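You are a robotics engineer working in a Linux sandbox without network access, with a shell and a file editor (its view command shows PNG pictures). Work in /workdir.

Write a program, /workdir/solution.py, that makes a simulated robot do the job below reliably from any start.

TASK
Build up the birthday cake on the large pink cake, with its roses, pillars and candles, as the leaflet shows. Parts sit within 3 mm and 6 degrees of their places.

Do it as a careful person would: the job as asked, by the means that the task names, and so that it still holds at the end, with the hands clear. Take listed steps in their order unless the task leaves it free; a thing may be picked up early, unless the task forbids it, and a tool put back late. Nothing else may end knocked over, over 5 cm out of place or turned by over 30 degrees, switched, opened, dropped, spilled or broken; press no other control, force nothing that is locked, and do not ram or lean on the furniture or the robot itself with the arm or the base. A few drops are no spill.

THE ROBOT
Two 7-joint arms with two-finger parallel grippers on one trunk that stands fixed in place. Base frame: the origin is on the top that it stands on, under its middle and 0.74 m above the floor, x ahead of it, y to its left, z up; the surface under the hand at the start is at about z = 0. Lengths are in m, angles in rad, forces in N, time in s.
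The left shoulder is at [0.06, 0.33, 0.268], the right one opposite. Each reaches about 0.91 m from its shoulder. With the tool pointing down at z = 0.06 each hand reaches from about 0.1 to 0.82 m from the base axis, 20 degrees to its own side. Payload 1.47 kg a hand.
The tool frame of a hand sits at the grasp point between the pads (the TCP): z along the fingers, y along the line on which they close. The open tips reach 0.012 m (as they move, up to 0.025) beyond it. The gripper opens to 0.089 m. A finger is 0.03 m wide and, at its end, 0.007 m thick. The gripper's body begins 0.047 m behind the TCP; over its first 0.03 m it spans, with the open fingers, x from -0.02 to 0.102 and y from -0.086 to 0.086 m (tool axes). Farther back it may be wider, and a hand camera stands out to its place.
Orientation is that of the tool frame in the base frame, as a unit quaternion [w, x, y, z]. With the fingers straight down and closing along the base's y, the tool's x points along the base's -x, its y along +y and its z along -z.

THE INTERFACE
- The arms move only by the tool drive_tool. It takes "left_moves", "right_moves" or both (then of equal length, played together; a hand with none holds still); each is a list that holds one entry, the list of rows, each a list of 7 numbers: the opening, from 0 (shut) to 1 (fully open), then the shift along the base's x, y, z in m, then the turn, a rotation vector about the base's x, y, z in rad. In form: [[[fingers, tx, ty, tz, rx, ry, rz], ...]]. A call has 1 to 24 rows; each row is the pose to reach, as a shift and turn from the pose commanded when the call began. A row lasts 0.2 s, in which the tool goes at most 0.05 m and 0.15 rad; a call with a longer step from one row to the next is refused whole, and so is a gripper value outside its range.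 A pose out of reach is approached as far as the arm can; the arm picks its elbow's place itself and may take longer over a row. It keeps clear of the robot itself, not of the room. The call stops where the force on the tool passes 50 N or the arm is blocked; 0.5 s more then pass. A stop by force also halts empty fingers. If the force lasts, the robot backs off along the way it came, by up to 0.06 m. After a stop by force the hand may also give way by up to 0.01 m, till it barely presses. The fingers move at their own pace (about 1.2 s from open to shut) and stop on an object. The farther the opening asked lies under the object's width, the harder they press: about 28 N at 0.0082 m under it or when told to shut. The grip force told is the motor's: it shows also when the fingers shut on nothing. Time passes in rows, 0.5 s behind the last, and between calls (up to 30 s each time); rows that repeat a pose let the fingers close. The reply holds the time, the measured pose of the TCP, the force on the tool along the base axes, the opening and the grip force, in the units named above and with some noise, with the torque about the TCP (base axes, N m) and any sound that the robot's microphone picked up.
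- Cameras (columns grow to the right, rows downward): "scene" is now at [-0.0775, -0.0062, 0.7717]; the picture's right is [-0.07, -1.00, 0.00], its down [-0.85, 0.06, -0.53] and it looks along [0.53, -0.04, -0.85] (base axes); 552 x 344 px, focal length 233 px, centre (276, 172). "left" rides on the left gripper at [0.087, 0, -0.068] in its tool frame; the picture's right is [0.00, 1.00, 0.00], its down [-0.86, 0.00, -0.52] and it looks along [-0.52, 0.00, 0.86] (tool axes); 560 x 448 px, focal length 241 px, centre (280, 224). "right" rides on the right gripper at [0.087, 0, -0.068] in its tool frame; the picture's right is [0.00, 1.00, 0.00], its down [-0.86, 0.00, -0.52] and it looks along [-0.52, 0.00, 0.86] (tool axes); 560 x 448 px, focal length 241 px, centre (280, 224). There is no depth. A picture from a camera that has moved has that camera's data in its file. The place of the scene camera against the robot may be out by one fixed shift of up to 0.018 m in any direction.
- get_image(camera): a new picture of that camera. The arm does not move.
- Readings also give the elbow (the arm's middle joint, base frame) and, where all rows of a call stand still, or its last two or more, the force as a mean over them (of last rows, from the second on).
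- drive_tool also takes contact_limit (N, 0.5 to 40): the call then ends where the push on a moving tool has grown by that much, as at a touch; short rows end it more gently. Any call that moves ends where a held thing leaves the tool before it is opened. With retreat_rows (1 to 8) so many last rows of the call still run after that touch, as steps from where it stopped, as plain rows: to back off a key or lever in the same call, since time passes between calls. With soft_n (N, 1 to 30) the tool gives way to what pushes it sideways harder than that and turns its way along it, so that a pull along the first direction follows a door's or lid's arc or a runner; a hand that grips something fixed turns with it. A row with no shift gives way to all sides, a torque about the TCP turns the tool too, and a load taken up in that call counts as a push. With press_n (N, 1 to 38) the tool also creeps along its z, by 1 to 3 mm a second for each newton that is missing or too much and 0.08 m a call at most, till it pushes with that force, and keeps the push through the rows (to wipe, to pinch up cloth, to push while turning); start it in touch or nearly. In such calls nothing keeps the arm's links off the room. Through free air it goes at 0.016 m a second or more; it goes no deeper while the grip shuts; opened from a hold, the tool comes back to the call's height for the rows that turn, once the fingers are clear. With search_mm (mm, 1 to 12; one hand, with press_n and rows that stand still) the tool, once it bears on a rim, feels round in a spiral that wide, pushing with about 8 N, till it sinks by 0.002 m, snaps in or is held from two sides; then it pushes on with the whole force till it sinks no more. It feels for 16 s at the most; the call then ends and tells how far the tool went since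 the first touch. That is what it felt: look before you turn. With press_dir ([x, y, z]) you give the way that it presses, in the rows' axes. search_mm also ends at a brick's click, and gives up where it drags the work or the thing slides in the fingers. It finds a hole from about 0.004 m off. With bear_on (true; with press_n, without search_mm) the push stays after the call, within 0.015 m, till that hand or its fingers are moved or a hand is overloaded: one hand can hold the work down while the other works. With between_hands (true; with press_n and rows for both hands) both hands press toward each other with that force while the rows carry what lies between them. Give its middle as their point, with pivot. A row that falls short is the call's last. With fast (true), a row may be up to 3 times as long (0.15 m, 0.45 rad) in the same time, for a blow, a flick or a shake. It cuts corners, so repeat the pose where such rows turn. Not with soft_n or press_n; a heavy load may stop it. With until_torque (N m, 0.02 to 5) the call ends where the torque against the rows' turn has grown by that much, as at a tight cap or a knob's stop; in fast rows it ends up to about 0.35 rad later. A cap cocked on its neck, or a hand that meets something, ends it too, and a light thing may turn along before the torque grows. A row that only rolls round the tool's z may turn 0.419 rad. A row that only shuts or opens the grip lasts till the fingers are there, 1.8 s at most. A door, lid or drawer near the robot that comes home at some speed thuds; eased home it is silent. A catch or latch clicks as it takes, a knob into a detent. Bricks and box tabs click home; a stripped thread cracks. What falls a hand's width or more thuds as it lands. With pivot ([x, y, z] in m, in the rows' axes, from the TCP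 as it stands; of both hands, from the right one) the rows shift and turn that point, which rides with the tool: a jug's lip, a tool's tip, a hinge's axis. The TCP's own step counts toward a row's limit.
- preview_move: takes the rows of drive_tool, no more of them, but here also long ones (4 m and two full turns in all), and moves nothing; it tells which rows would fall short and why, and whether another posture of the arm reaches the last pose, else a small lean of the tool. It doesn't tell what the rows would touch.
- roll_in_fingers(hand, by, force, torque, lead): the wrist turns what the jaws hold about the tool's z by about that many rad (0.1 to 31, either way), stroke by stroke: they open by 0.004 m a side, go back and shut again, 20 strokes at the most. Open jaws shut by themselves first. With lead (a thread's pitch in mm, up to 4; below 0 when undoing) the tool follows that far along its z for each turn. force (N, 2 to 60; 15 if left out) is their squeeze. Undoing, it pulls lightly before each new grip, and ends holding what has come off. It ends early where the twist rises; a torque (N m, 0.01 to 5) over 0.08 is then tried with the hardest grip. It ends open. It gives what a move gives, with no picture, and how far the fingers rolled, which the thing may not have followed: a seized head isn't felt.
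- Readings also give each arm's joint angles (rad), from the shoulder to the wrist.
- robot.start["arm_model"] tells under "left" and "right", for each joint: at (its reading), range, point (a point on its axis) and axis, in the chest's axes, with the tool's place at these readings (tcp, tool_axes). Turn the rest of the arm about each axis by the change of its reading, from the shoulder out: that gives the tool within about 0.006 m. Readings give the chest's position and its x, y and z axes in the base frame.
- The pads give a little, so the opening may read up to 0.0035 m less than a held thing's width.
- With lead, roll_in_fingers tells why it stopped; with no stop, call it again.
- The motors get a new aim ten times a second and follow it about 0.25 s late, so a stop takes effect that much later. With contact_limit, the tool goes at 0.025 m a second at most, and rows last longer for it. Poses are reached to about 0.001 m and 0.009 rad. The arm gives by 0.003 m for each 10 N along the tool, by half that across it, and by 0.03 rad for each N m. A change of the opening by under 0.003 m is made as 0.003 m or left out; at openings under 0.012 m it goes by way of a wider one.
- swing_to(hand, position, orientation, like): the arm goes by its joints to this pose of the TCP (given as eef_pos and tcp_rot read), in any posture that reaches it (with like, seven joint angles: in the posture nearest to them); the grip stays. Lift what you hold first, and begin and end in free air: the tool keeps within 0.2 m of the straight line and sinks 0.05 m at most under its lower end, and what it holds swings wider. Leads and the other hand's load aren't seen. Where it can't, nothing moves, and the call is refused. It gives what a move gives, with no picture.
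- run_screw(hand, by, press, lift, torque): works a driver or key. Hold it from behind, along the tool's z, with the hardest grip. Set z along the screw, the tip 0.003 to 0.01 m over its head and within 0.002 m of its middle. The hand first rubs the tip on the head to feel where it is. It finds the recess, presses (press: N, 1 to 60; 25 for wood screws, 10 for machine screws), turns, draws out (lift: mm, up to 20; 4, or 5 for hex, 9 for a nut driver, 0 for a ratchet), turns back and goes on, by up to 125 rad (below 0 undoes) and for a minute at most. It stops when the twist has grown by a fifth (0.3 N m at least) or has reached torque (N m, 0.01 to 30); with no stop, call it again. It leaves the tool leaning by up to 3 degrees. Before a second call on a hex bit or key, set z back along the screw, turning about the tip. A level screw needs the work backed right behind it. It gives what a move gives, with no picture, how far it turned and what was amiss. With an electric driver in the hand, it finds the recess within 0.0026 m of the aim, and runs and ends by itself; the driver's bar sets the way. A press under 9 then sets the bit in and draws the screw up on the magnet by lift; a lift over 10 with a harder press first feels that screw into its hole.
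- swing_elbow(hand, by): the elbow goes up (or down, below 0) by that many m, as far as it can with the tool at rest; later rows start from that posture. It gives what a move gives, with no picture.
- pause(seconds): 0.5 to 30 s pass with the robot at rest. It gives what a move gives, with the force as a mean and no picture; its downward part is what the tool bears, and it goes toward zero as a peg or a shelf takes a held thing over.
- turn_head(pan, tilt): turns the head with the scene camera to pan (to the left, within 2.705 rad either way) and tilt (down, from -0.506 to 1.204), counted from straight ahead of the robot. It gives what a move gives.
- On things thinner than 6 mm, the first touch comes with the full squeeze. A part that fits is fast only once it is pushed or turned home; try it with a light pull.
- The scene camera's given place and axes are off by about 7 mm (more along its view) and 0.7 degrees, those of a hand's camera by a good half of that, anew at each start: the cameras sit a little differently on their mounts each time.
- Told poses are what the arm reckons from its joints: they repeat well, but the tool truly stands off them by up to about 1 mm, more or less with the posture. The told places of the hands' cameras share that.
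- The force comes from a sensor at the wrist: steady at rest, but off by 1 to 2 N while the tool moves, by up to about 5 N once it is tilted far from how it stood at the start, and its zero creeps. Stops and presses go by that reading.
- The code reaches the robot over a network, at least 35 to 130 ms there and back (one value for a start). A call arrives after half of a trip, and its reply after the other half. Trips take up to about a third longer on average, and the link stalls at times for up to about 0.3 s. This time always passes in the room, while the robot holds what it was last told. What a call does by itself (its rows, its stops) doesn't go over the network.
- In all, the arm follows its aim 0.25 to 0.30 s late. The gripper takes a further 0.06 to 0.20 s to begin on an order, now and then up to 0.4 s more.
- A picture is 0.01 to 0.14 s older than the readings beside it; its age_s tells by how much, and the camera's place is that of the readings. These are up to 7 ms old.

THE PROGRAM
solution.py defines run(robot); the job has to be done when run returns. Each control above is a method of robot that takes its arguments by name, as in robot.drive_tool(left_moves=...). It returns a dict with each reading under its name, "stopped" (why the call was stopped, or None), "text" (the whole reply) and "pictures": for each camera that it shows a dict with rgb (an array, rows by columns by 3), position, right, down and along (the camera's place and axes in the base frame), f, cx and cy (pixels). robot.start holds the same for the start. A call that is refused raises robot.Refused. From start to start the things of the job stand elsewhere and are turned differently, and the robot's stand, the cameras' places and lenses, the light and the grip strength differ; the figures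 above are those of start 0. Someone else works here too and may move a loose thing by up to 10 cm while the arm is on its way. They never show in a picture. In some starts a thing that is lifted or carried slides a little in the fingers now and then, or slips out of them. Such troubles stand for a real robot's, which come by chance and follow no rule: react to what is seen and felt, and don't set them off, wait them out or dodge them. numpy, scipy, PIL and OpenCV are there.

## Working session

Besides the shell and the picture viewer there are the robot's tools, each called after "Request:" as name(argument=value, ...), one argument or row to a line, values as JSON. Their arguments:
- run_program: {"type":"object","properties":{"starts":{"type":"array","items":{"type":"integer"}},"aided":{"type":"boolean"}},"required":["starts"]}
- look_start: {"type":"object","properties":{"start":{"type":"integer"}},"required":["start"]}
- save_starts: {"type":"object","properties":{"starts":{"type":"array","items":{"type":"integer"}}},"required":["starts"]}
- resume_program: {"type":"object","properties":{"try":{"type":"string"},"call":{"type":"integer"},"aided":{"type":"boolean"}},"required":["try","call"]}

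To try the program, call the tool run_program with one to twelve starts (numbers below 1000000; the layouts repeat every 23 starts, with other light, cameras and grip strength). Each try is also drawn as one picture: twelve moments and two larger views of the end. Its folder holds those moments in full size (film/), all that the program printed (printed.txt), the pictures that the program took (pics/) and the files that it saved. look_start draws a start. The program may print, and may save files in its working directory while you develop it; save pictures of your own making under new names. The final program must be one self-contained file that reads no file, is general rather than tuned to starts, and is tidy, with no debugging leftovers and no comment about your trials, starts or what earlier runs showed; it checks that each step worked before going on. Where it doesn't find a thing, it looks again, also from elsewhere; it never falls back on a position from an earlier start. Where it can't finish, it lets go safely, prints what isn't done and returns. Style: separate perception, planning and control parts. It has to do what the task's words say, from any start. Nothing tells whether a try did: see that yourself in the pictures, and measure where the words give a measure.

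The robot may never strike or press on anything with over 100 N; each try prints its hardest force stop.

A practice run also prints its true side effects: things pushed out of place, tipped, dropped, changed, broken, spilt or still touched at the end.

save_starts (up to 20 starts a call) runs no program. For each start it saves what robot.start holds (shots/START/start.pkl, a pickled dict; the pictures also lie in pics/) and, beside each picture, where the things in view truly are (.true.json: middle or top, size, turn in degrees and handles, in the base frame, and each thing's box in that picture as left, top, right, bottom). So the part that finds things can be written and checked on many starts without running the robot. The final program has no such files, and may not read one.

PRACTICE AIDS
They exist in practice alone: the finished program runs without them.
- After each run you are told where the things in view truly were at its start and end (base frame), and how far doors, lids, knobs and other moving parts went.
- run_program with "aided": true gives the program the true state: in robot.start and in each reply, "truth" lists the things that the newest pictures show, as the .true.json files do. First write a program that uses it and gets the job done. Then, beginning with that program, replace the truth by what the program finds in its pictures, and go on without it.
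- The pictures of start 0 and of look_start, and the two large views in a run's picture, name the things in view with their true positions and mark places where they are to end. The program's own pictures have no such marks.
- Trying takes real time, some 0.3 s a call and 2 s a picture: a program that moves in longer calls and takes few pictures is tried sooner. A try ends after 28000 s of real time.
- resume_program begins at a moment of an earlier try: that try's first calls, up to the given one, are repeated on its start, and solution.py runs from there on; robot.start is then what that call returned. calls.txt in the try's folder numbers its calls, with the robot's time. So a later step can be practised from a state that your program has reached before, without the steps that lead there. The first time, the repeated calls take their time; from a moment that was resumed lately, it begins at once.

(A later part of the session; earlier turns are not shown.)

View /workdir/tmp/m.png

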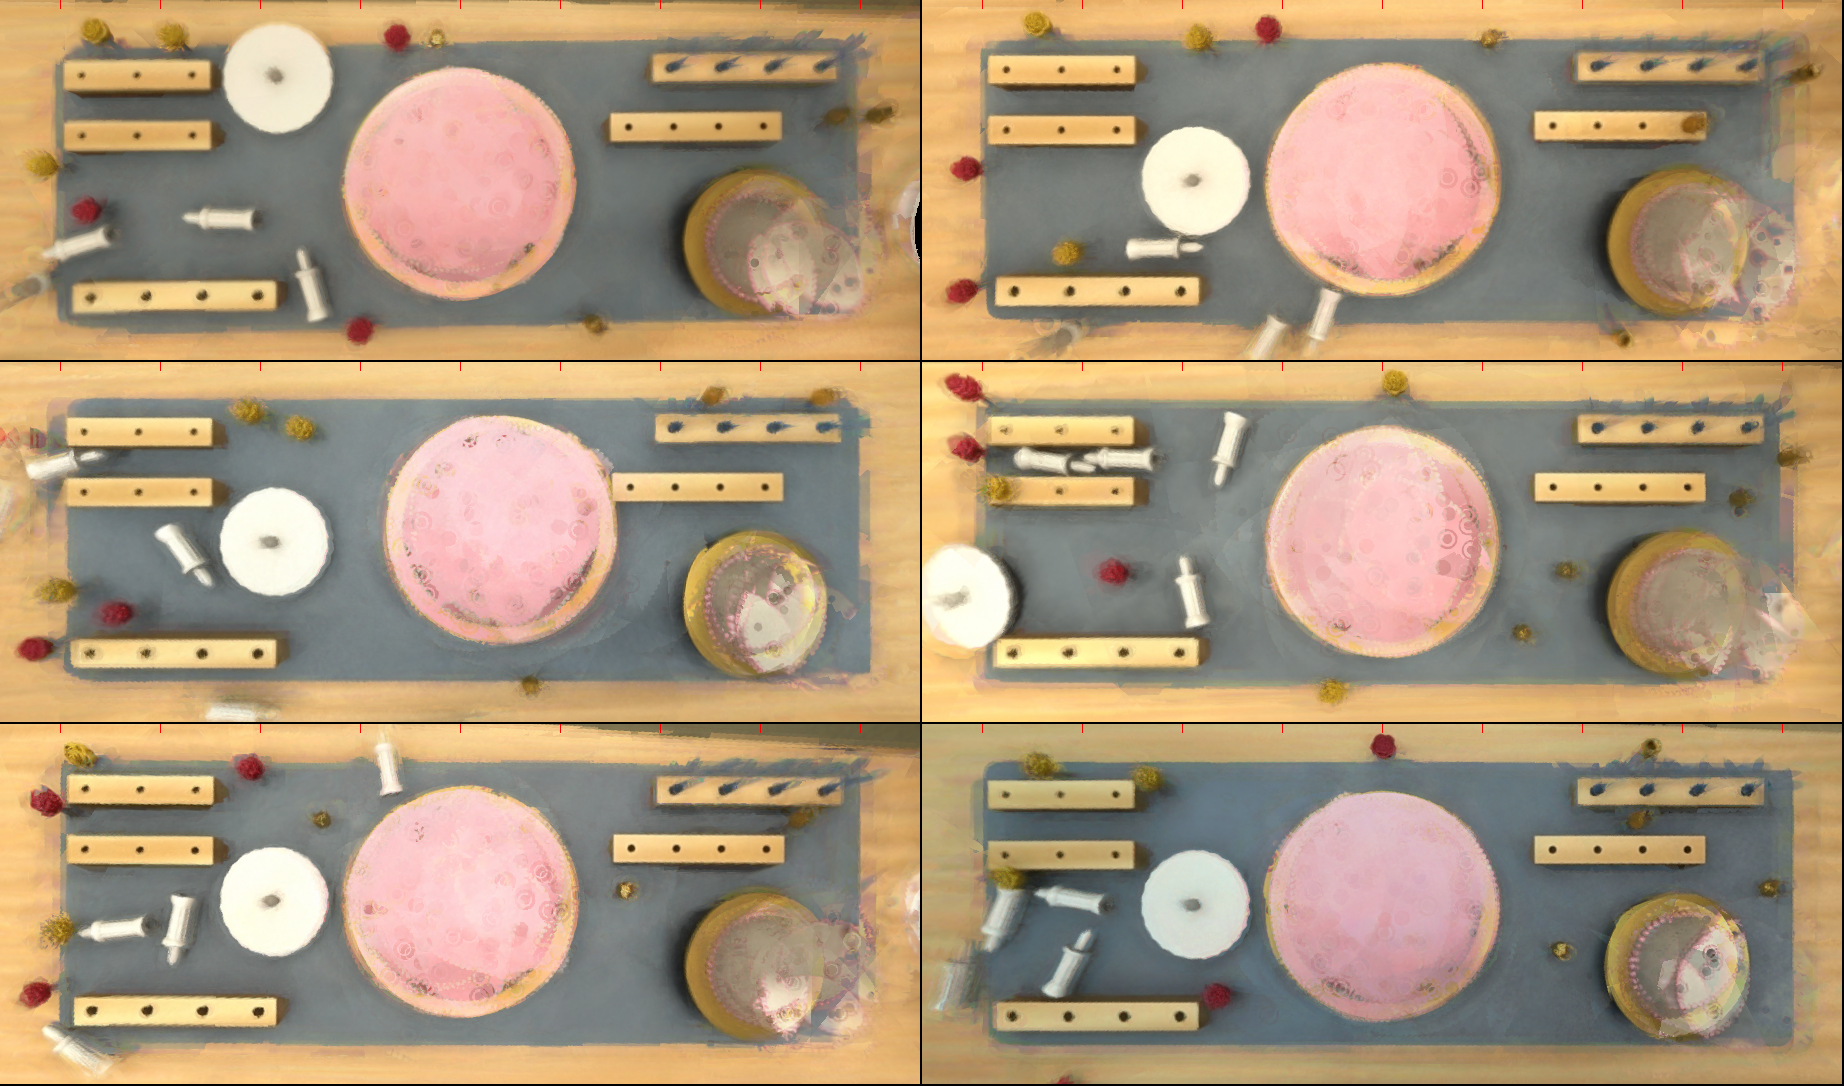

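```bash
cd /workdir; ls . src tmp runs; wc -l src/*; cat tmp/build.sh; cat src/a_geometry.py src/b_robot.py
```

```text
.:
__pycache__
pics
runs
shots
solution.py
src
start0
tmp

runs:
002_start1
003_start0
004_start0
005_start0
006_start0
007_start0
008_start0
009_start0
010_start0
010_start2
010_start7
011_start0
011_start1
011_start11
011_start13
011_start18
011_start19
011_start2
011_start3
011_start4
011_start6
011_start7
011_start9

src:
a_geometry.py
b_robot.py
c_world.py
d_view.py
e_scene.py
f_cakes.py
m_plan.py
r_motion.py

tmp:
base.py
build.sh
cal0.pkl
cal13.pkl
cal19.pkl
cal3.pkl
cal6.pkl
cal9.pkl
devlog.py
exp_survey.py
fake.py
geo.py
kin.py
l0.png
l1.png
load.py
m.png
m2.png
mont.py
planeview.py
s.png
t1.py
t2.py
t3.py
t4.py
t5.py
tile.py
  187 src/a_geometry.py
  128 src/b_robot.py
  119 src/c_world.py
   78 src/d_view.py
   32 src/e_scene.py
  122 src/f_cakes.py
  171 src/m_plan.py
  138 src/r_motion.py
  975 total
#!/bin/bash
# usage: build.sh [extra files]  -> solution.py
cd /workdir; cat src/[a-x]_*.py "$@" > solution.py; python3 -m py_compile solution.py && wc -l solution.py
"""Builds the two-tier birthday cake that the leaflet shows.

The order is the leaflet's: roses, pillars, separator plate, small cake, holders, candles.
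The file has five parts: geometry, models, perception, planning and control.
Lengths are in metres and angles in radians. A pose is a 4 x 4 matrix in the base frame.
"""
import itertools

import cv2
import numpy as np
from scipy import ndimage, optimize
from scipy.spatial.transform import Rotation

# ======================================================================================
# Geometry
# ======================================================================================

MM = 0.001
UP = np.array([0.0, 0.0, 1.0])


def norm(vectors):
    return np.sqrt(np.einsum('...i,...i', vectors, vectors))


def unit(vectors):
    vectors = np.asarray(vectors, float)
    return vectors / np.maximum(norm(vectors), 1e-12)[..., None]


def wrap(angle, period=2 * np.pi):
    return (angle + period / 2) % period - period / 2


def direction(azimuth, elevation=0.0):
    azimuth, elevation = np.broadcast_arrays(azimuth, elevation)
    level = np.cos(elevation)
    return np.stack([level * np.cos(azimuth), level * np.sin(azimuth), np.sin(elevation)], -1)


def azimuth_of(vectors):
    return np.arctan2(vectors[..., 1], vectors[..., 0])


def angle_between(a, b):
    return np.arccos(np.clip(np.sum(unit(a) * unit(b), -1), -1, 1))


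def rotation(vectors):
    """Rotation matrices for rotation vectors of any batch shape."""
    vectors = np.array(vectors, float)
    return Rotation.from_rotvec(vectors.reshape(-1, 3)).as_matrix().reshape(vectors.shape + (3,))


def about(axis, angles):
    """Rotation matrices about the x, y or z axis (0, 1 or 2)."""
    angles = np.asarray(angles, float)
    i, j = (axis + 1) % 3, (axis + 2) % 3
    matrix = np.zeros(angles.shape + (3, 3))
    matrix[..., axis, axis] = 1
    matrix[..., i, i] = matrix[..., j, j] = np.cos(angles)
    matrix[..., j, i] = np.sin(angles)
    matrix[..., i, j] = -matrix[..., j, i]
    return matrix


def rotation_vector(matrix):
    return Rotation.from_matrix(matrix).as_rotvec()


def axes_along(z, x_hint=(0.8, 0.6, 1e-3)):
    """Axes with the given z, and x as near to the hint as it can be."""
    z = unit(z)
    y = unit(np.cross(z, x_hint))
    return np.stack(np.broadcast_arrays(np.cross(y, z), y, z), -1)


def frame(axes=np.eye(3), origin=(0.0, 0.0, 0.0)):
    axes, origin = np.asarray(axes, float), np.asarray(origin, float)
    pose = np.zeros(np.broadcast_shapes(axes.shape[:-2], origin.shape[:-1]) + (4, 4))
    pose[..., :3, :3], pose[..., :3, 3], pose[..., 3, 3] = axes, origin, 1
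    return pose


def inverse(pose):
    back = np.swapaxes(pose[..., :3, :3], -1, -2)
    return frame(back, -(back @ pose[..., :3, 3:])[..., 0])


def shifted(pose, shift):
    return frame(pose[..., :3, :3], pose[..., :3, 3] + shift)


def transform(pose, points):
    """Points (m, 3) as placed by each of the poses (..., 4, 4)."""
    return points @ np.swapaxes(pose[..., :3, :3], -1, -2) + pose[..., None, :3, 3]


def grid(*axes):
    """Every combination of the given values, one to a row."""
    return np.stack(np.meshgrid(*axes, indexing='ij'), -1).reshape(-1, len(axes))


def slab(origin, rays, half):
    """Where rays enter and leave the slab |x| <= half."""
    rays = np.where(np.abs(rays) < 1e-9, 1e-9, rays)
    a, b = (-half - origin) / rays, (half - origin) / rays
    return np.minimum(a, b), np.maximum(a, b)


class Solid:
    """A convex body round the origin of its pose; `reach` is the radius that bounds it."""

    def __init__(self, pose, reach):
        self.pose, self.reach = pose, reach
        self.axes, self.centre = pose[:3, :3], pose[:3, 3]

    def distance(self, points):
        """Signed distance from the surface."""
        excess = self.excess((points - self.centre) @ self.axes)
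        return norm(np.maximum(excess, 0)) + np.minimum(excess.max(-1), 0)

    def hit(self, origin, rays):
        """How far along each ray the body is met; infinite for a miss."""
        enter, leave = self.span((origin - self.centre) @ self.axes, rays @ self.axes)
        return np.where((enter < leave) & (enter > 0), enter, np.inf)


class Ball(Solid):
    def __init__(self, centre, radius):
        super().__init__(frame(origin=centre), radius)

    def excess(self, local):
        return norm(local)[..., None] - self.reach

    def span(self, origin, rays):
        middle = -(rays @ origin)
        half = np.sqrt(np.maximum(middle ** 2 - origin @ origin + self.reach ** 2, 0))
        return middle - half, middle + half


class Box(Solid):
    def __init__(self, pose, half):
        self.half = np.array(half, float)
        super().__init__(pose, norm(self.half))

    @classmethod
    def between(cls, a, b, half_x, half_y):
        """A bar from a to b whose first axis lies along x as far as it can."""
        a, b = np.array(a, float), np.array(b, float)
        pose = frame(axes_along(b - a, (1, 0, 0)), (a + b) / 2)
        return cls(pose, (half_x, half_y, norm(b - a) / 2 + min(half_x, half_y)))

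    def moved(self, pose):
        return Box(pose @ self.pose, self.half)

    def excess(self, local):
        return np.abs(local) - self.half

    def span(self, origin, rays):
        enter, leave = slab(origin, rays, self.half)
        return enter.max(-1), leave.min(-1)

    def balls(self):
        """Overlapping balls (x, y, z, radius) that fill the box but for its edges."""
        radius = self.half.min()
        spans = self.half - radius
        centres = grid(*(np.linspace(-s, s, 1 + int(np.ceil(1.25 * s / radius - 0.05))) for s in spans))
        return np.c_[transform(self.pose, centres), np.full(len(centres), radius)]


class Cylinder(Solid):
    def __init__(self, start, axis, length, radius):
        self.half, self.radius = length / 2, radius
        super().__init__(frame(axes_along(axis), start + unit(axis) * self.half), np.hypot(self.half, radius))

    def excess(self, local):
        return np.stack([norm(local[..., :2]) - self.radius, np.abs(local[..., 2]) - self.half], -1)

    def span(self, origin, rays):
        square = np.maximum(norm(rays[..., :2]) ** 2, 1e-12)
        middle = -(rays[..., :2] @ origin[:2]) / square
        half = np.sqrt(np.maximum(middle ** 2 - (origin[:2] @ origin[:2] - self.radius ** 2) / square, 0))
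        enter, leave = slab(origin[2], rays[..., 2], self.half)
        return np.maximum(enter, middle - half), np.minimum(leave, middle + half)


# ======================================================================================
# Models: the robot
# ======================================================================================

HANDS = ('left', 'right')
OTHER = {'left': 'right', 'right': 'left'}
WIDEST = 89 * MM
PAD_HALF_WIDTH = 15 * MM
MOUNT = frame(np.array([[0, 1, 0], [-0.8558, 0, -0.5173], [-0.5173, 0, 0.8558]]).T, (0.087, 0, -0.068))
HEAD_POST = [Cylinder(np.zeros(3), UP, 0.2, 0.06), Box(frame(origin=(0.02, 0, 0.13)), (0.09, 0.035, 0.07)),
             Cylinder(np.array([-0.05, 0, 0.15]), UP, 0.75, 0.075)]


def finger_reach(opening):
    """How far the finger tips stand beyond the tool's origin; they swing on 55 mm links."""
    sideways = 35.5 * MM - (WIDEST - opening) / 2
    return np.sqrt((55 * MM) ** 2 - sideways ** 2) - 30 * MM


def hand_boxes(opening):
    """The hand in the tool frame, as two lists of boxes: the fingers and the rest."""
    gap, tip = opening / 2 / MM, finger_reach(opening) / MM
    knuckle = np.array([46, -44]) + np.array([32, -21]) * opening / WIDEST

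    def block(centre, half, axes=np.eye(3)):
        return Box(frame(axes, np.array(centre) * MM), np.array(half) * MM)

    def link(side, a, b, half_x, half_y):
        ends = [np.array([0, side * y, z]) * MM for y, z in (a, b)]
        return Box.between(*ends, half_x * MM, half_y * MM)

    fingers, rest = [], []
    for side in (-1, 1):
        fingers += [block((0, side * (gap + 3.5), tip - 19), (15, 3.5, 19)),
                    block((0, side * (gap + 8.5), tip - 27), (9, 4.5, 18))]
        rest += [link(side, (gap + 10, tip - 47), (20, -68), 15, 7),
                 link(side, (gap + 13, tip - 45), knuckle, 9, 9),
                 link(side, knuckle, (35, -85), 9, 9),
                 block((0, side * 47, -165), (10, 10, 10))]
    rest += [block((4.5, 0, -66), (27, 51, 19)), block((0, 0, -112), (37, 50, 37)),
             block((-44, 0, -100), (14, 17, 20)), block((0, 0, -225), (40, 40, 78)),
             block((95, 0, -82), (16, 16, 16), MOUNT[:3, :3]),
             Box.between(np.array([85, 0, -92]) * MM, np.array([38, 0, -124]) * MM, 7 * MM, 7 * MM)]
    return fingers, rest


def hand_balls(opening):
    """The hand as balls (x, y, z, radius) in the tool frame; all but the fingers get some slack."""
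    fingers, rest = hand_boxes(opening)
    return np.vstack([box.balls() for box in fingers] + [box.balls() + [0, 0, 0, 3 * MM] for box in rest])


class Arm:
    """Kinematics of one arm, from the model in the start reading."""

    LIMIT_MARGIN = np.array([0.3, 0.15, 0.3, 0.15, 0.35, 0.12, 0.4])
    COLUMN = [(0, 0.11), (0.08, 0.07), (0.14, 0.07), (0.2, 0.07), (0.26, 0.075)]
    BALL_RADII = np.array([80, 80, 80, 100, 85, 70, 62, 62, 70, 58, 58, 58]) * MM

    def __init__(self, start, hand):
        model = start['arm_model'][hand]
        chest = frame(np.array(start['chest axes']).T, start['chest position'])
        self.low, self.high = np.array(model['range']).T
        self.points = transform(chest, np.array(model['point']))
        self.axes = unit(np.array(model['axis']) @ chest[:3, :3].T)
        tool_axes = rotation(rotation_vector(np.array(model['tool_axes']).T))
        self.tool = chest @ frame(tool_axes, model['tcp'])
        self.tool, self.points, self.axes = (x[0] for x in self.forward(-np.array([model['at']])))
        self.shoulder = self.points[1]
        self.column = np.array([[*(self.shoulder - UP * drop), radius] for drop, radius in self.COLUMN])
        self.signs = np.sign(self.axes[range(7), [2, 1, 2, 1, 2, 1, 2]])

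    def forward(self, joints):
        """Tool poses, and a point on and the direction of each joint's axis, for joints (n, 7)."""
        turns = rotation(joints[:, :, None] * self.axes)
        axes, shift = np.tile(np.eye(3), (len(joints), 1, 1)), np.zeros((len(joints), 3))
        points, directions = [], []
        for j in range(7):
            points.append(axes @ self.points[j] + shift)
            directions.append(axes @ self.axes[j])
            axes = axes @ turns[:, j]
            shift = points[-1] - axes @ self.points[j]
        return frame(axes, shift) @ self.tool, np.stack(points, 1), np.stack(directions, 1)

    def postures(self, poses):
        """Elbow-up joints (..., 2, 7) for both wrist branches, and whether each is usable."""
        upper, fore, wrist = np.diff(self.points[[1, 3, 4, 6]], axis=0)
        motion = (poses @ inverse(self.tool))[..., None, :, :]
        turned = motion[..., :3, :3]
        flange = turned @ self.points[6] + motion[..., :3, 3] - self.shoulder
        branch = np.array([1.0, -1.0])
        centre = (flange - turned[..., 2] * wrist[2]) * np.ones((2, 1))
        for _ in range(9):
            span, swivel = norm(centre), azimuth_of(centre)
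            slope = np.arctan2(norm(centre[..., :2]), centre[..., 2])
            spread = (upper @ upper - fore @ fore) / span
            cosines = (span + spread) / 2 / norm(upper), (span - spread) / 2 / norm(fore)
            lean = slope - np.arccos(np.clip(cosines[0], -1, 1)) - np.arctan2(upper[0], upper[2])
            bend = slope + np.arccos(np.clip(cosines[1], -1, 1)) - np.arctan2(fore[0], fore[2])
            forearm = about(2, swivel) @ about(1, bend)
            rest = np.swapaxes(forearm, -1, -2) @ turned
            twist = np.arctan2(branch * rest[..., 1, 2], branch * rest[..., 0, 2])
            nod = branch * np.arccos(np.clip(rest[..., 2, 2], -1, 1))
            previous, centre = centre, flange - forearm @ about(2, twist) @ about(1, nod) @ wrist
        roll = np.arctan2(branch * rest[..., 2, 1], -branch * rest[..., 2, 0])
        joints = np.stack([swivel, lean, 0 * lean, bend - lean, twist, nod, roll], -1) * self.signs
        usable = (norm(centre - previous) < 2 * MM) & (np.maximum(*np.abs(cosines)) < 0.992)
        within = (joints > self.low + self.LIMIT_MARGIN) & (joints < self.high - self.LIMIT_MARGIN)
        return joints, usable & within.all(-1)

    def balls(self, joints, hand):
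        """Centres (n, m, 3) and radii (m) of balls that cover the arm and the hand's balls."""
        tools, points, axes = self.forward(joints)
        shoulder, upper_end, elbow, wrist, flange = (points[:, j] for j in (1, 2, 3, 4, 6))
        along = axes[:, 4] * np.sign(np.sum(axes[:, 4] * (wrist - elbow), -1))[:, None]
        centres = [shoulder + (upper_end - shoulder) * share for share in (0.35, 0.6, 0.85)]
        centres += [elbow] + [wrist - along * back for back in (0.33, 0.26, 0.19, 0.12, 0.05)]
        centres += [wrist - axes[:, 5] * 0.04, wrist + axes[:, 5] * 0.04, (2 * wrist + flange) / 3]
        centres = np.concatenate([np.stack(centres, 1), transform(tools, hand[:, :3])], 1)
        return centres, np.r_[self.BALL_RADII, hand[:, 3]]

    def solids(self, joints, tool, opening):
        """The arm and its hand as solids, to tell what they hide."""
        centres, radii = self.balls(joints[None], np.zeros((0, 4)))
        balls = np.vstack([self.column, np.c_[centres[0], radii]])
        return [Ball(ball[:3], ball[3]) for ball in balls] + [box.moved(tool) for box in sum(hand_boxes(opening), [])]
```

```bash
cd /workdir; cat src/c_world.py src/d_view.py src/e_scene.py src/f_cakes.py
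```

```text
# ======================================================================================
# Models: the things of the job
# ======================================================================================

class Shape:
    """A body of revolution. Its frame lies in the middle of its top, with z down its axis.

    The profile lists (depth, radius, colour of the surface that follows), and the holes in
    its top (distance from the axis, angle, radius), in millimetres and degrees.
    """

    def __init__(self, name, profile, holes=()):
        self.name = name
        self.depths, self.radii = np.array([row[:2] for row in profile], float).T * MM
        self.colours = [row[2] for row in profile]
        self.length, self.radius = self.depths[-1], self.radii.max()
        self.holes = np.array([circle * MM * direction(np.radians(angle)) for circle, angle, _ in holes])
        self.bores = np.array([bore * MM for _, _, bore in holes])

    def sections(self):
        """Cylinders (from, to, radius) that cover the body."""
        found = []
        for i in np.flatnonzero(np.diff(self.depths) > 0):
            start, end, radius = self.depths[i], self.depths[i + 1], self.radii[i:i + 2].max()
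            if found and abs(found[-1][2] - radius) < 1.3 * MM:
                start, radius = found[-1][0], max(radius, found.pop()[2])
            found.append((start, end, radius))
        return found


def rose(colour):
    head = [(0, 2.5), (1, 5), (3.2, 8), (6.6, 10.7), (14, 10.7), (17, 8.5)]
    stem = [(17, 2.9), (34, 2.9), (37, 1.7)]
    return Shape(colour + ' rose', [(*row, colour) for row in head] + [(*row, 'white') for row in stem])


def plain(colour, *profile):
    return [(*row, colour) for row in profile]


ROSES = {colour: rose(colour) for colour in ('red', 'yellow')}
PILLAR = Shape('pillar', plain('white', (0, 11.3), (5, 11.3), (12, 8.6), (45, 8.6), (46, 11.3), (50, 11.3),
                               (50, 4.8), (66, 4.8), (72, 1.8)))
HOLDER = Shape('holder', plain('yellow', (0, 8.5), (15, 8.5), (15, 3), (31, 3), (33, 2)))
CANDLE = Shape('candle', plain('blue', (0, 2.5), (4, 4.5), (55, 4.5), (57, 3.5)))
PLATE = Shape('plate', plain('white', (0, 3), (3, 6), (25, 6), (25, 56), (30, 56)))
BIG_CAKE = Shape('large cake', plain('pink', (0, 97), (73, 97)) + plain('yellow', (73, 115), (77, 115)),
                 [(75, 60 * i, 3.7) for i in range(6)] + [(40, 45 + 90 * i, 5.6) for i in range(4)])
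SMALL_CAKE = Shape('small cake', plain('white', (0, 53), (51, 53)) + plain('yellow', (51, 72), (55, 72)),
                   [(30, 45 + 90 * i, 3.7) for i in range(4)])
MAT_HALF = np.array([0.42, 0.15, 0.005])
MAT_TOP = 2 * MAT_HALF[2]


def upright(origin, yaw=0.0):
    """The pose of a shape that stands with its top at the origin."""
    return frame(about(2, yaw) @ about(0, np.pi), origin)


class Obstacle:
    """Anything that the arms keep clear of."""

    def __init__(self, name, solids):
        self.name = name
        self.fill(solids)

    def fill(self, solids):
        self.solids = solids
        self.centre = np.mean([solid.centre for solid in solids], 0)
        self.reach = max(norm(solid.centre - self.centre) + solid.reach for solid in solids)


class Thing(Obstacle):
    """A thing of the job, with its shape and its pose."""

    def __init__(self, shape, pose):
        self.name, self.shape = shape.name, shape
        self.place(pose)

    def place(self, pose):
        self.pose, self.top, self.axis = pose, pose[:3, 3], pose[:3, 2]
        self.fill([Cylinder(self.point(a), self.axis, b - a, r) for a, b, r in self.shape.sections()])

    def point(self, depth):
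        return self.top + self.axis * depth

    def holes(self):
        return transform(self.pose, self.shape.holes)


class World:
    """What is known to stand on the table."""

    ROOM = 30 * MM

    def __init__(self):
        self.items = [Obstacle('head post', HEAD_POST)]
        self.floor = 0.27

    def add(self, item):
        self.items.append(item)
        return item

    def clearance(self, centres, radii, ignore=()):
        """The least gap, up to ROOM, between each set of balls (n, m, 3) and the world."""
        points, radii = centres.reshape(-1, 3), np.broadcast_to(radii, centres.shape[:2]).ravel()
        gaps = np.minimum(points[:, 2] - np.minimum(radii, 0.06) - self.floor, self.ROOM)
        squares, low, high = norm(points) ** 2, points.min(0), points.max(0)
        for item in self.items:
            span = item.reach + self.ROOM
            if item in ignore or norm(np.clip(item.centre, low, high) - item.centre) > span + radii.max():
                continue
            apart = squares - 2 * (points @ item.centre) + item.centre @ item.centre
            near = np.flatnonzero(apart < (span + radii) ** 2)
            for solid in item.solids if len(near) else ():
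                gaps[near] = np.minimum(gaps[near], solid.distance(points[near]) - radii[near])
        return gaps.reshape(centres.shape[:2]).min(1)


# ======================================================================================
# Perception: pictures
# ======================================================================================

def ramp(values, start, end):
    """0 at `start`, 1 at `end`, and linear between them."""
    return np.clip((values - start) / (end - start), 0, 1)


def sample(image, pixels, outside=0.0):
    """The image, read between its pixels at the given (column, row) places."""
    flat = np.asarray(pixels, np.float32).reshape(-1, 2)
    count, width = len(flat), 1024
    flat = np.pad(flat, ((0, -count % width), (0, 0))).reshape(-1, width, 2)
    values = cv2.remap(image, flat, None, cv2.INTER_LINEAR, borderValue=(outside,) * 4)
    return values.reshape((-1,) + image.shape[2:])[:count].reshape(pixels.shape[:-1] + image.shape[2:])


class View:
    """One picture with the pose of its camera: x to the right, y down and z along the view."""

    def __init__(self, picture, hand=None):
        self.hand, self.rgb, self.robot = hand, np.asarray(picture['rgb']), []
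        self.focal = float(picture['f'])
        self.middle = np.array([picture['cx'], picture['cy']]) - 0.5
        self.size = np.array(self.rgb.shape[1::-1])
        axes = np.array([picture[key] for key in ('right', 'down', 'along')], float).T
        self.pose = frame(rotation(rotation_vector(axes)), picture['position'])

    @property
    def eye(self):
        return self.pose[:3, 3]

    def project(self, points):
        """Pixels (column, row) of points; those behind the camera fall far outside."""
        local = (points - self.eye) @ self.pose[:3, :3]
        ahead = local[..., 2:]
        return np.where(ahead > 0.01, self.middle + self.focal * local[..., :2] / np.maximum(ahead, 0.01), -1e4)

    def rays(self, pixels):
        flat = (pixels - self.middle) / self.focal
        return unit(np.concatenate([flat, np.ones_like(flat[..., :1])], -1) @ self.pose[:3, :3].T)

    def on_level(self, pixels, height):
        rays = self.rays(pixels)
        return self.eye + rays * ((height - self.eye[2]) / np.minimum(rays[..., 2], -1e-3))[..., None]

    def shows(self, pixels, margin=0):
        return ((pixels >= margin) & (pixels <= self.size - 1 - margin)).all(-1)

    def screen(self, solids):
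        """How far each pixel sees before it meets one of the solids, erring on the near side."""
        columns, rows = (np.arange(0.5, size, 2) for size in self.size)
        rays = self.rays(np.stack(np.meshgrid(columns, rows), -1))
        depth = np.full(rays.shape[:2], 9.0, np.float32)
        for solid in solids:
            local = (solid.centre - self.eye) @ self.pose[:3, :3]
            if local[2] + solid.reach < 0.02:
                continue
            ahead = np.maximum(local[2] + np.array([-1, 1]) * solid.reach, 0.01)[:, None, None]
            corners = self.middle + self.focal * (local[:2] + np.array([[-1], [1]]) * solid.reach) / ahead
            low, high = (np.clip(end / 2, 0, 1e4).astype(int) for end in (corners.min((0, 1)), corners.max((0, 1)) + 3))
            window = np.s_[low[1]:high[1], low[0]:high[0]]
            depth[window] = np.minimum(depth[window], solid.hit(self.eye, rays[window]))
        return cv2.resize(cv2.erode(depth, np.ones((3, 3))), tuple(self.size), interpolation=cv2.INTER_NEAREST)

    def sees(self, points, screen, slack=3 * MM):
        """Whether points lie in the picture with nothing of the screen before them."""
        pixels = self.project(points)
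        column, row = np.moveaxis(np.clip(np.round(pixels), 0, self.size - 1).astype(int), -1, 0)
        return self.shows(pixels, 2) & (screen[row, column] > norm(points - self.eye) - slack)

    def tints(self, blur=0.7):
        """Log brightness, and red and blue against green as log ratios."""
        logs = np.log(cv2.GaussianBlur(self.rgb.astype(np.float32), (0, 0), blur) + 4)
        return logs[..., 1], logs[..., 0] - logs[..., 1], logs[..., 2] - logs[..., 1]


# ======================================================================================
# Perception: the table's layout
# ======================================================================================

def mat_and_wood(view):
    """How much each pixel looks like the grey mat, and like wood."""
    light, red, blue = view.tints()
    grey = ramp(red - blue, 0.16, 0.06) * ramp(red, 0.09, 0.04) * ramp(light, 3.0, 3.5) * ramp(light, 5.3, 5.1)
    wood = ramp(red - blue, 0.3, 0.45) * ramp(red, 0.06, 0.14) * ramp(blue, -0.15, -0.25)
    return grey, wood


def find_mat(view):
    """The pose of the grey rectangle that has wood all round it, and how well it fits (0 to 1)."""
    picture = np.dstack(mat_and_wood(view))
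    step = 5 * MM
    across = np.arange(-0.85, 0.85, step)
    inner = np.round(2 * MAT_HALF[1::-1] / step).astype(int)
    best = (0.0, None)
    for yaw in np.radians(np.arange(0, 180, 1.5)):
        cells = transform(frame(about(2, yaw), (0.45, 0, MAT_TOP)), grid(across, across, [0]))
        pixels = view.project(cells.reshape(len(across), -1, 3))
        colours = sample(picture, pixels)
        inside = cv2.boxFilter(colours, -1, tuple(inner), normalize=False) / inner.prod()
        around = cv2.boxFilter(colours, -1, tuple(inner + 16), normalize=False) / inner.prod() - inside
        score = (inside - around) @ [1, -1] * ramp(around[..., 1], 0.05, 0.15)
        score *= np.hypot(across, across[:, None]) < 0.4
        if score.max() > best[0]:
            best = (score.max(), frame(about(2, yaw), cells[score.argmax()]))
    return best[1], best[0]


# ======================================================================================
# Perception: the cakes, their holes, and where the cameras sit on the hands
# ======================================================================================

def circle(count):
    return direction(np.linspace(0, 2 * np.pi, count, endpoint=False))


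def pooled(views, images, screens, points):
    """The mean of the images at the points, over the views that see them; unseen points get 0."""
    total, count = 0, 0.3
    for view, image, screen in zip(views, images, screens):
        seen = view.sees(points, screen)
        total, count = total + seen * sample(image, view.project(points)), count + seen
    return total / count


def pinkness(view):
    light, red, blue = view.tints()
    return ramp(red, 0.04, 0.1) * ramp(blue, -0.13, -0.05) * ramp(light, 4.4, 4.8)


def find_pink_disc(views, screens, area):
    """The middle of the large cake's top to within a centimetre, or None; `area` is the mat's pose."""
    step = 5 * MM
    along, across = np.arange(-0.55, 0.55, step), np.arange(-0.3, 0.3, step)
    cells = transform(area, grid(along, across, [BIG_CAKE.length])).reshape(len(along), -1, 3)
    pink = pooled(views, [pinkness(view) for view in views], screens, cells)
    disc = cv2.getStructuringElement(cv2.MORPH_ELLIPSE, (int(2 * BIG_CAKE.radii[0] / step),) * 2)
    score = cv2.filter2D(pink, -1, disc / disc.sum(), borderType=cv2.BORDER_CONSTANT)
    return cells.reshape(-1, 3)[score.argmax()] if score.max() > 0.3 else None


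def dark_spots(view, screen, pose, half):
    """A map, a millimetre to the cell, of small dark spots in the plane of a cake's top."""
    across = np.arange(-half, half + 1) * MM
    cells = transform(pose, grid(across, across, [0])).reshape(len(across), -1, 3)
    green = sample(view.rgb[..., 1].astype(np.float32), view.project(cells))
    spot = cv2.GaussianBlur(green, (0, 0), 1.8)
    around = cv2.morphologyEx(spot, cv2.MORPH_CLOSE, cv2.getStructuringElement(cv2.MORPH_ELLIPSE, (17, 17)))
    seen = cv2.erode(view.sees(cells, screen).astype(np.uint8), np.ones((7, 7)))
    return cv2.GaussianBlur(np.minimum(1 - spot / (around + 1), 0.5) * seen, (0, 0), 1.2)


def match_holes(views, screens, shape, pose, span, turns):
    """The pose within `span` and the turns at which the shape's holes best lie on dark spots, and the fit."""
    reach, radius = int(span / MM), int(norm(shape.holes).max() / MM) + 3
    half, size = reach + radius, 2 * reach + 1
    spots = np.mean([dark_spots(view, screen, pose, half) for view, screen in zip(views, screens)], 0)
    best = (-1.0, pose)
    for turn in turns:
        corners = np.round(shape.holes[:, :2] @ about(2, turn)[:2, :2].T / MM).astype(int) + radius
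        score = np.mean([spots[i:i + size, j:j + size] for i, j in corners], 0)
        if score.max() > best[0]:
            shift = (np.array(np.unravel_index(score.argmax(), score.shape)) - reach) * MM
            best = (score.max(), pose @ frame(about(2, turn), (*shift, 0)))
    return best[1], best[0]


def spot_holes(view, screen, shape, pose, span=2.5 * MM):
    """Where each hole's rim truly shows near its expected place (n, 3), and whether it shows clearly."""
    shifts = grid(*[np.linspace(-span, span, 21)] * 2, [0])
    rim = circle(24)
    green = view.rgb[..., 1].astype(np.float32)
    places, clear = [], []
    for hole, bore in zip(shape.holes, shape.bores):
        width = max(0.6 * MM, 0.7 * norm(view.eye - pose[:3, 3]) / view.focal)
        rings = transform(pose, hole + shifts[:, None] + np.array([bore - width, bore + width])[:, None, None, None] * rim)
        inner, outer = sample(green, view.project(rings))
        score = np.sqrt(np.clip(1 - inner / (outer + 1), 0, 0.6)).mean(1)
        weight = np.maximum(score - 0.85 * score.max(), 0) + 1e-9
        shift = weight @ shifts / weight.sum()
        places.append(transform(pose, (hole + shift)[None])[0])
        seen = view.sees(rings[1, score.argmax()], screen).mean()
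        clear.append(score.max() > 0.38 and seen > 0.85 and np.abs(shift).max() < 0.85 * span)
    return np.array(places), np.array(clear)


def first_hole_is_red(views, screens, pose):
    """Whether the red rings lie round the large cake's even holes, and the yellow ones round the odd."""
    rings = transform(pose, BIG_CAKE.holes[:6, None] + 7.3 * MM * circle(20))
    blue = pooled(views, [view.tints()[2] for view in views], screens, rings).mean(1)
    return blue[::2].sum() > blue[1::2].sum()


def nudge(values):
    """A small motion from a shift and a rotation vector."""
    return frame(rotation(values[3:]), values[:3])


def calibrate(views, screens, top):
    """Finds the large cake's pose and both cameras' mounts together, from the holes seen in the views.

    Returns the pose, the mounts and the share of the sightings that agree with them.
    """
    start, fit = max((match_holes([view], [screen], BIG_CAKE, upright(top), 25 * MM, np.radians(np.arange(0, 180, 1.5)))
                      for view, screen in zip(views, screens)), key=lambda found: found[1])
    sightings = []
    for view, screen in zip(views, screens):
        pose, fit = match_holes([view], [screen], BIG_CAKE, start, 25 * MM, np.radians(np.arange(-3, 3.1, 0.75)))
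        places, clear = spot_holes(view, screen, BIG_CAKE, pose)
        if clear.sum() >= 5:
            sightings.append((view, BIG_CAKE.holes[clear], view.rays(view.project(places[clear])) @ view.pose[:3, :3]))

    def unpack(values):
        mounts = {hand: MOUNT @ nudge(values[6 * i:6 * i + 6]) for i, hand in enumerate(HANDS)}
        return start @ frame(about(2, values[15]), values[12:15]), mounts

    def errors(values):
        pose, mounts = unpack(values)
        found = [values[:12] / np.tile([3 * MM] * 3 + [0.012] * 3, 2), values[14:15] / (0.3 * MM)]
        for view, holes, rays in sightings:
            local = transform(inverse(view.tool @ mounts[view.hand]) @ pose, holes)
            found.append((local - rays * norm(local)[:, None]).ravel() / (0.7 * MM))
        return np.concatenate(found)

    fitted = optimize.least_squares(errors, np.zeros(16), loss='soft_l1', x_scale=1e-3)
    agreeing = norm(fitted.fun[13:].reshape(-1, 3)) < 2.5
    counts = [sum(view.hand == hand for view, _, _ in sightings) for hand in HANDS]
    return *unpack(fitted.x), agreeing.mean() if min(counts) >= 3 else 0.0
```

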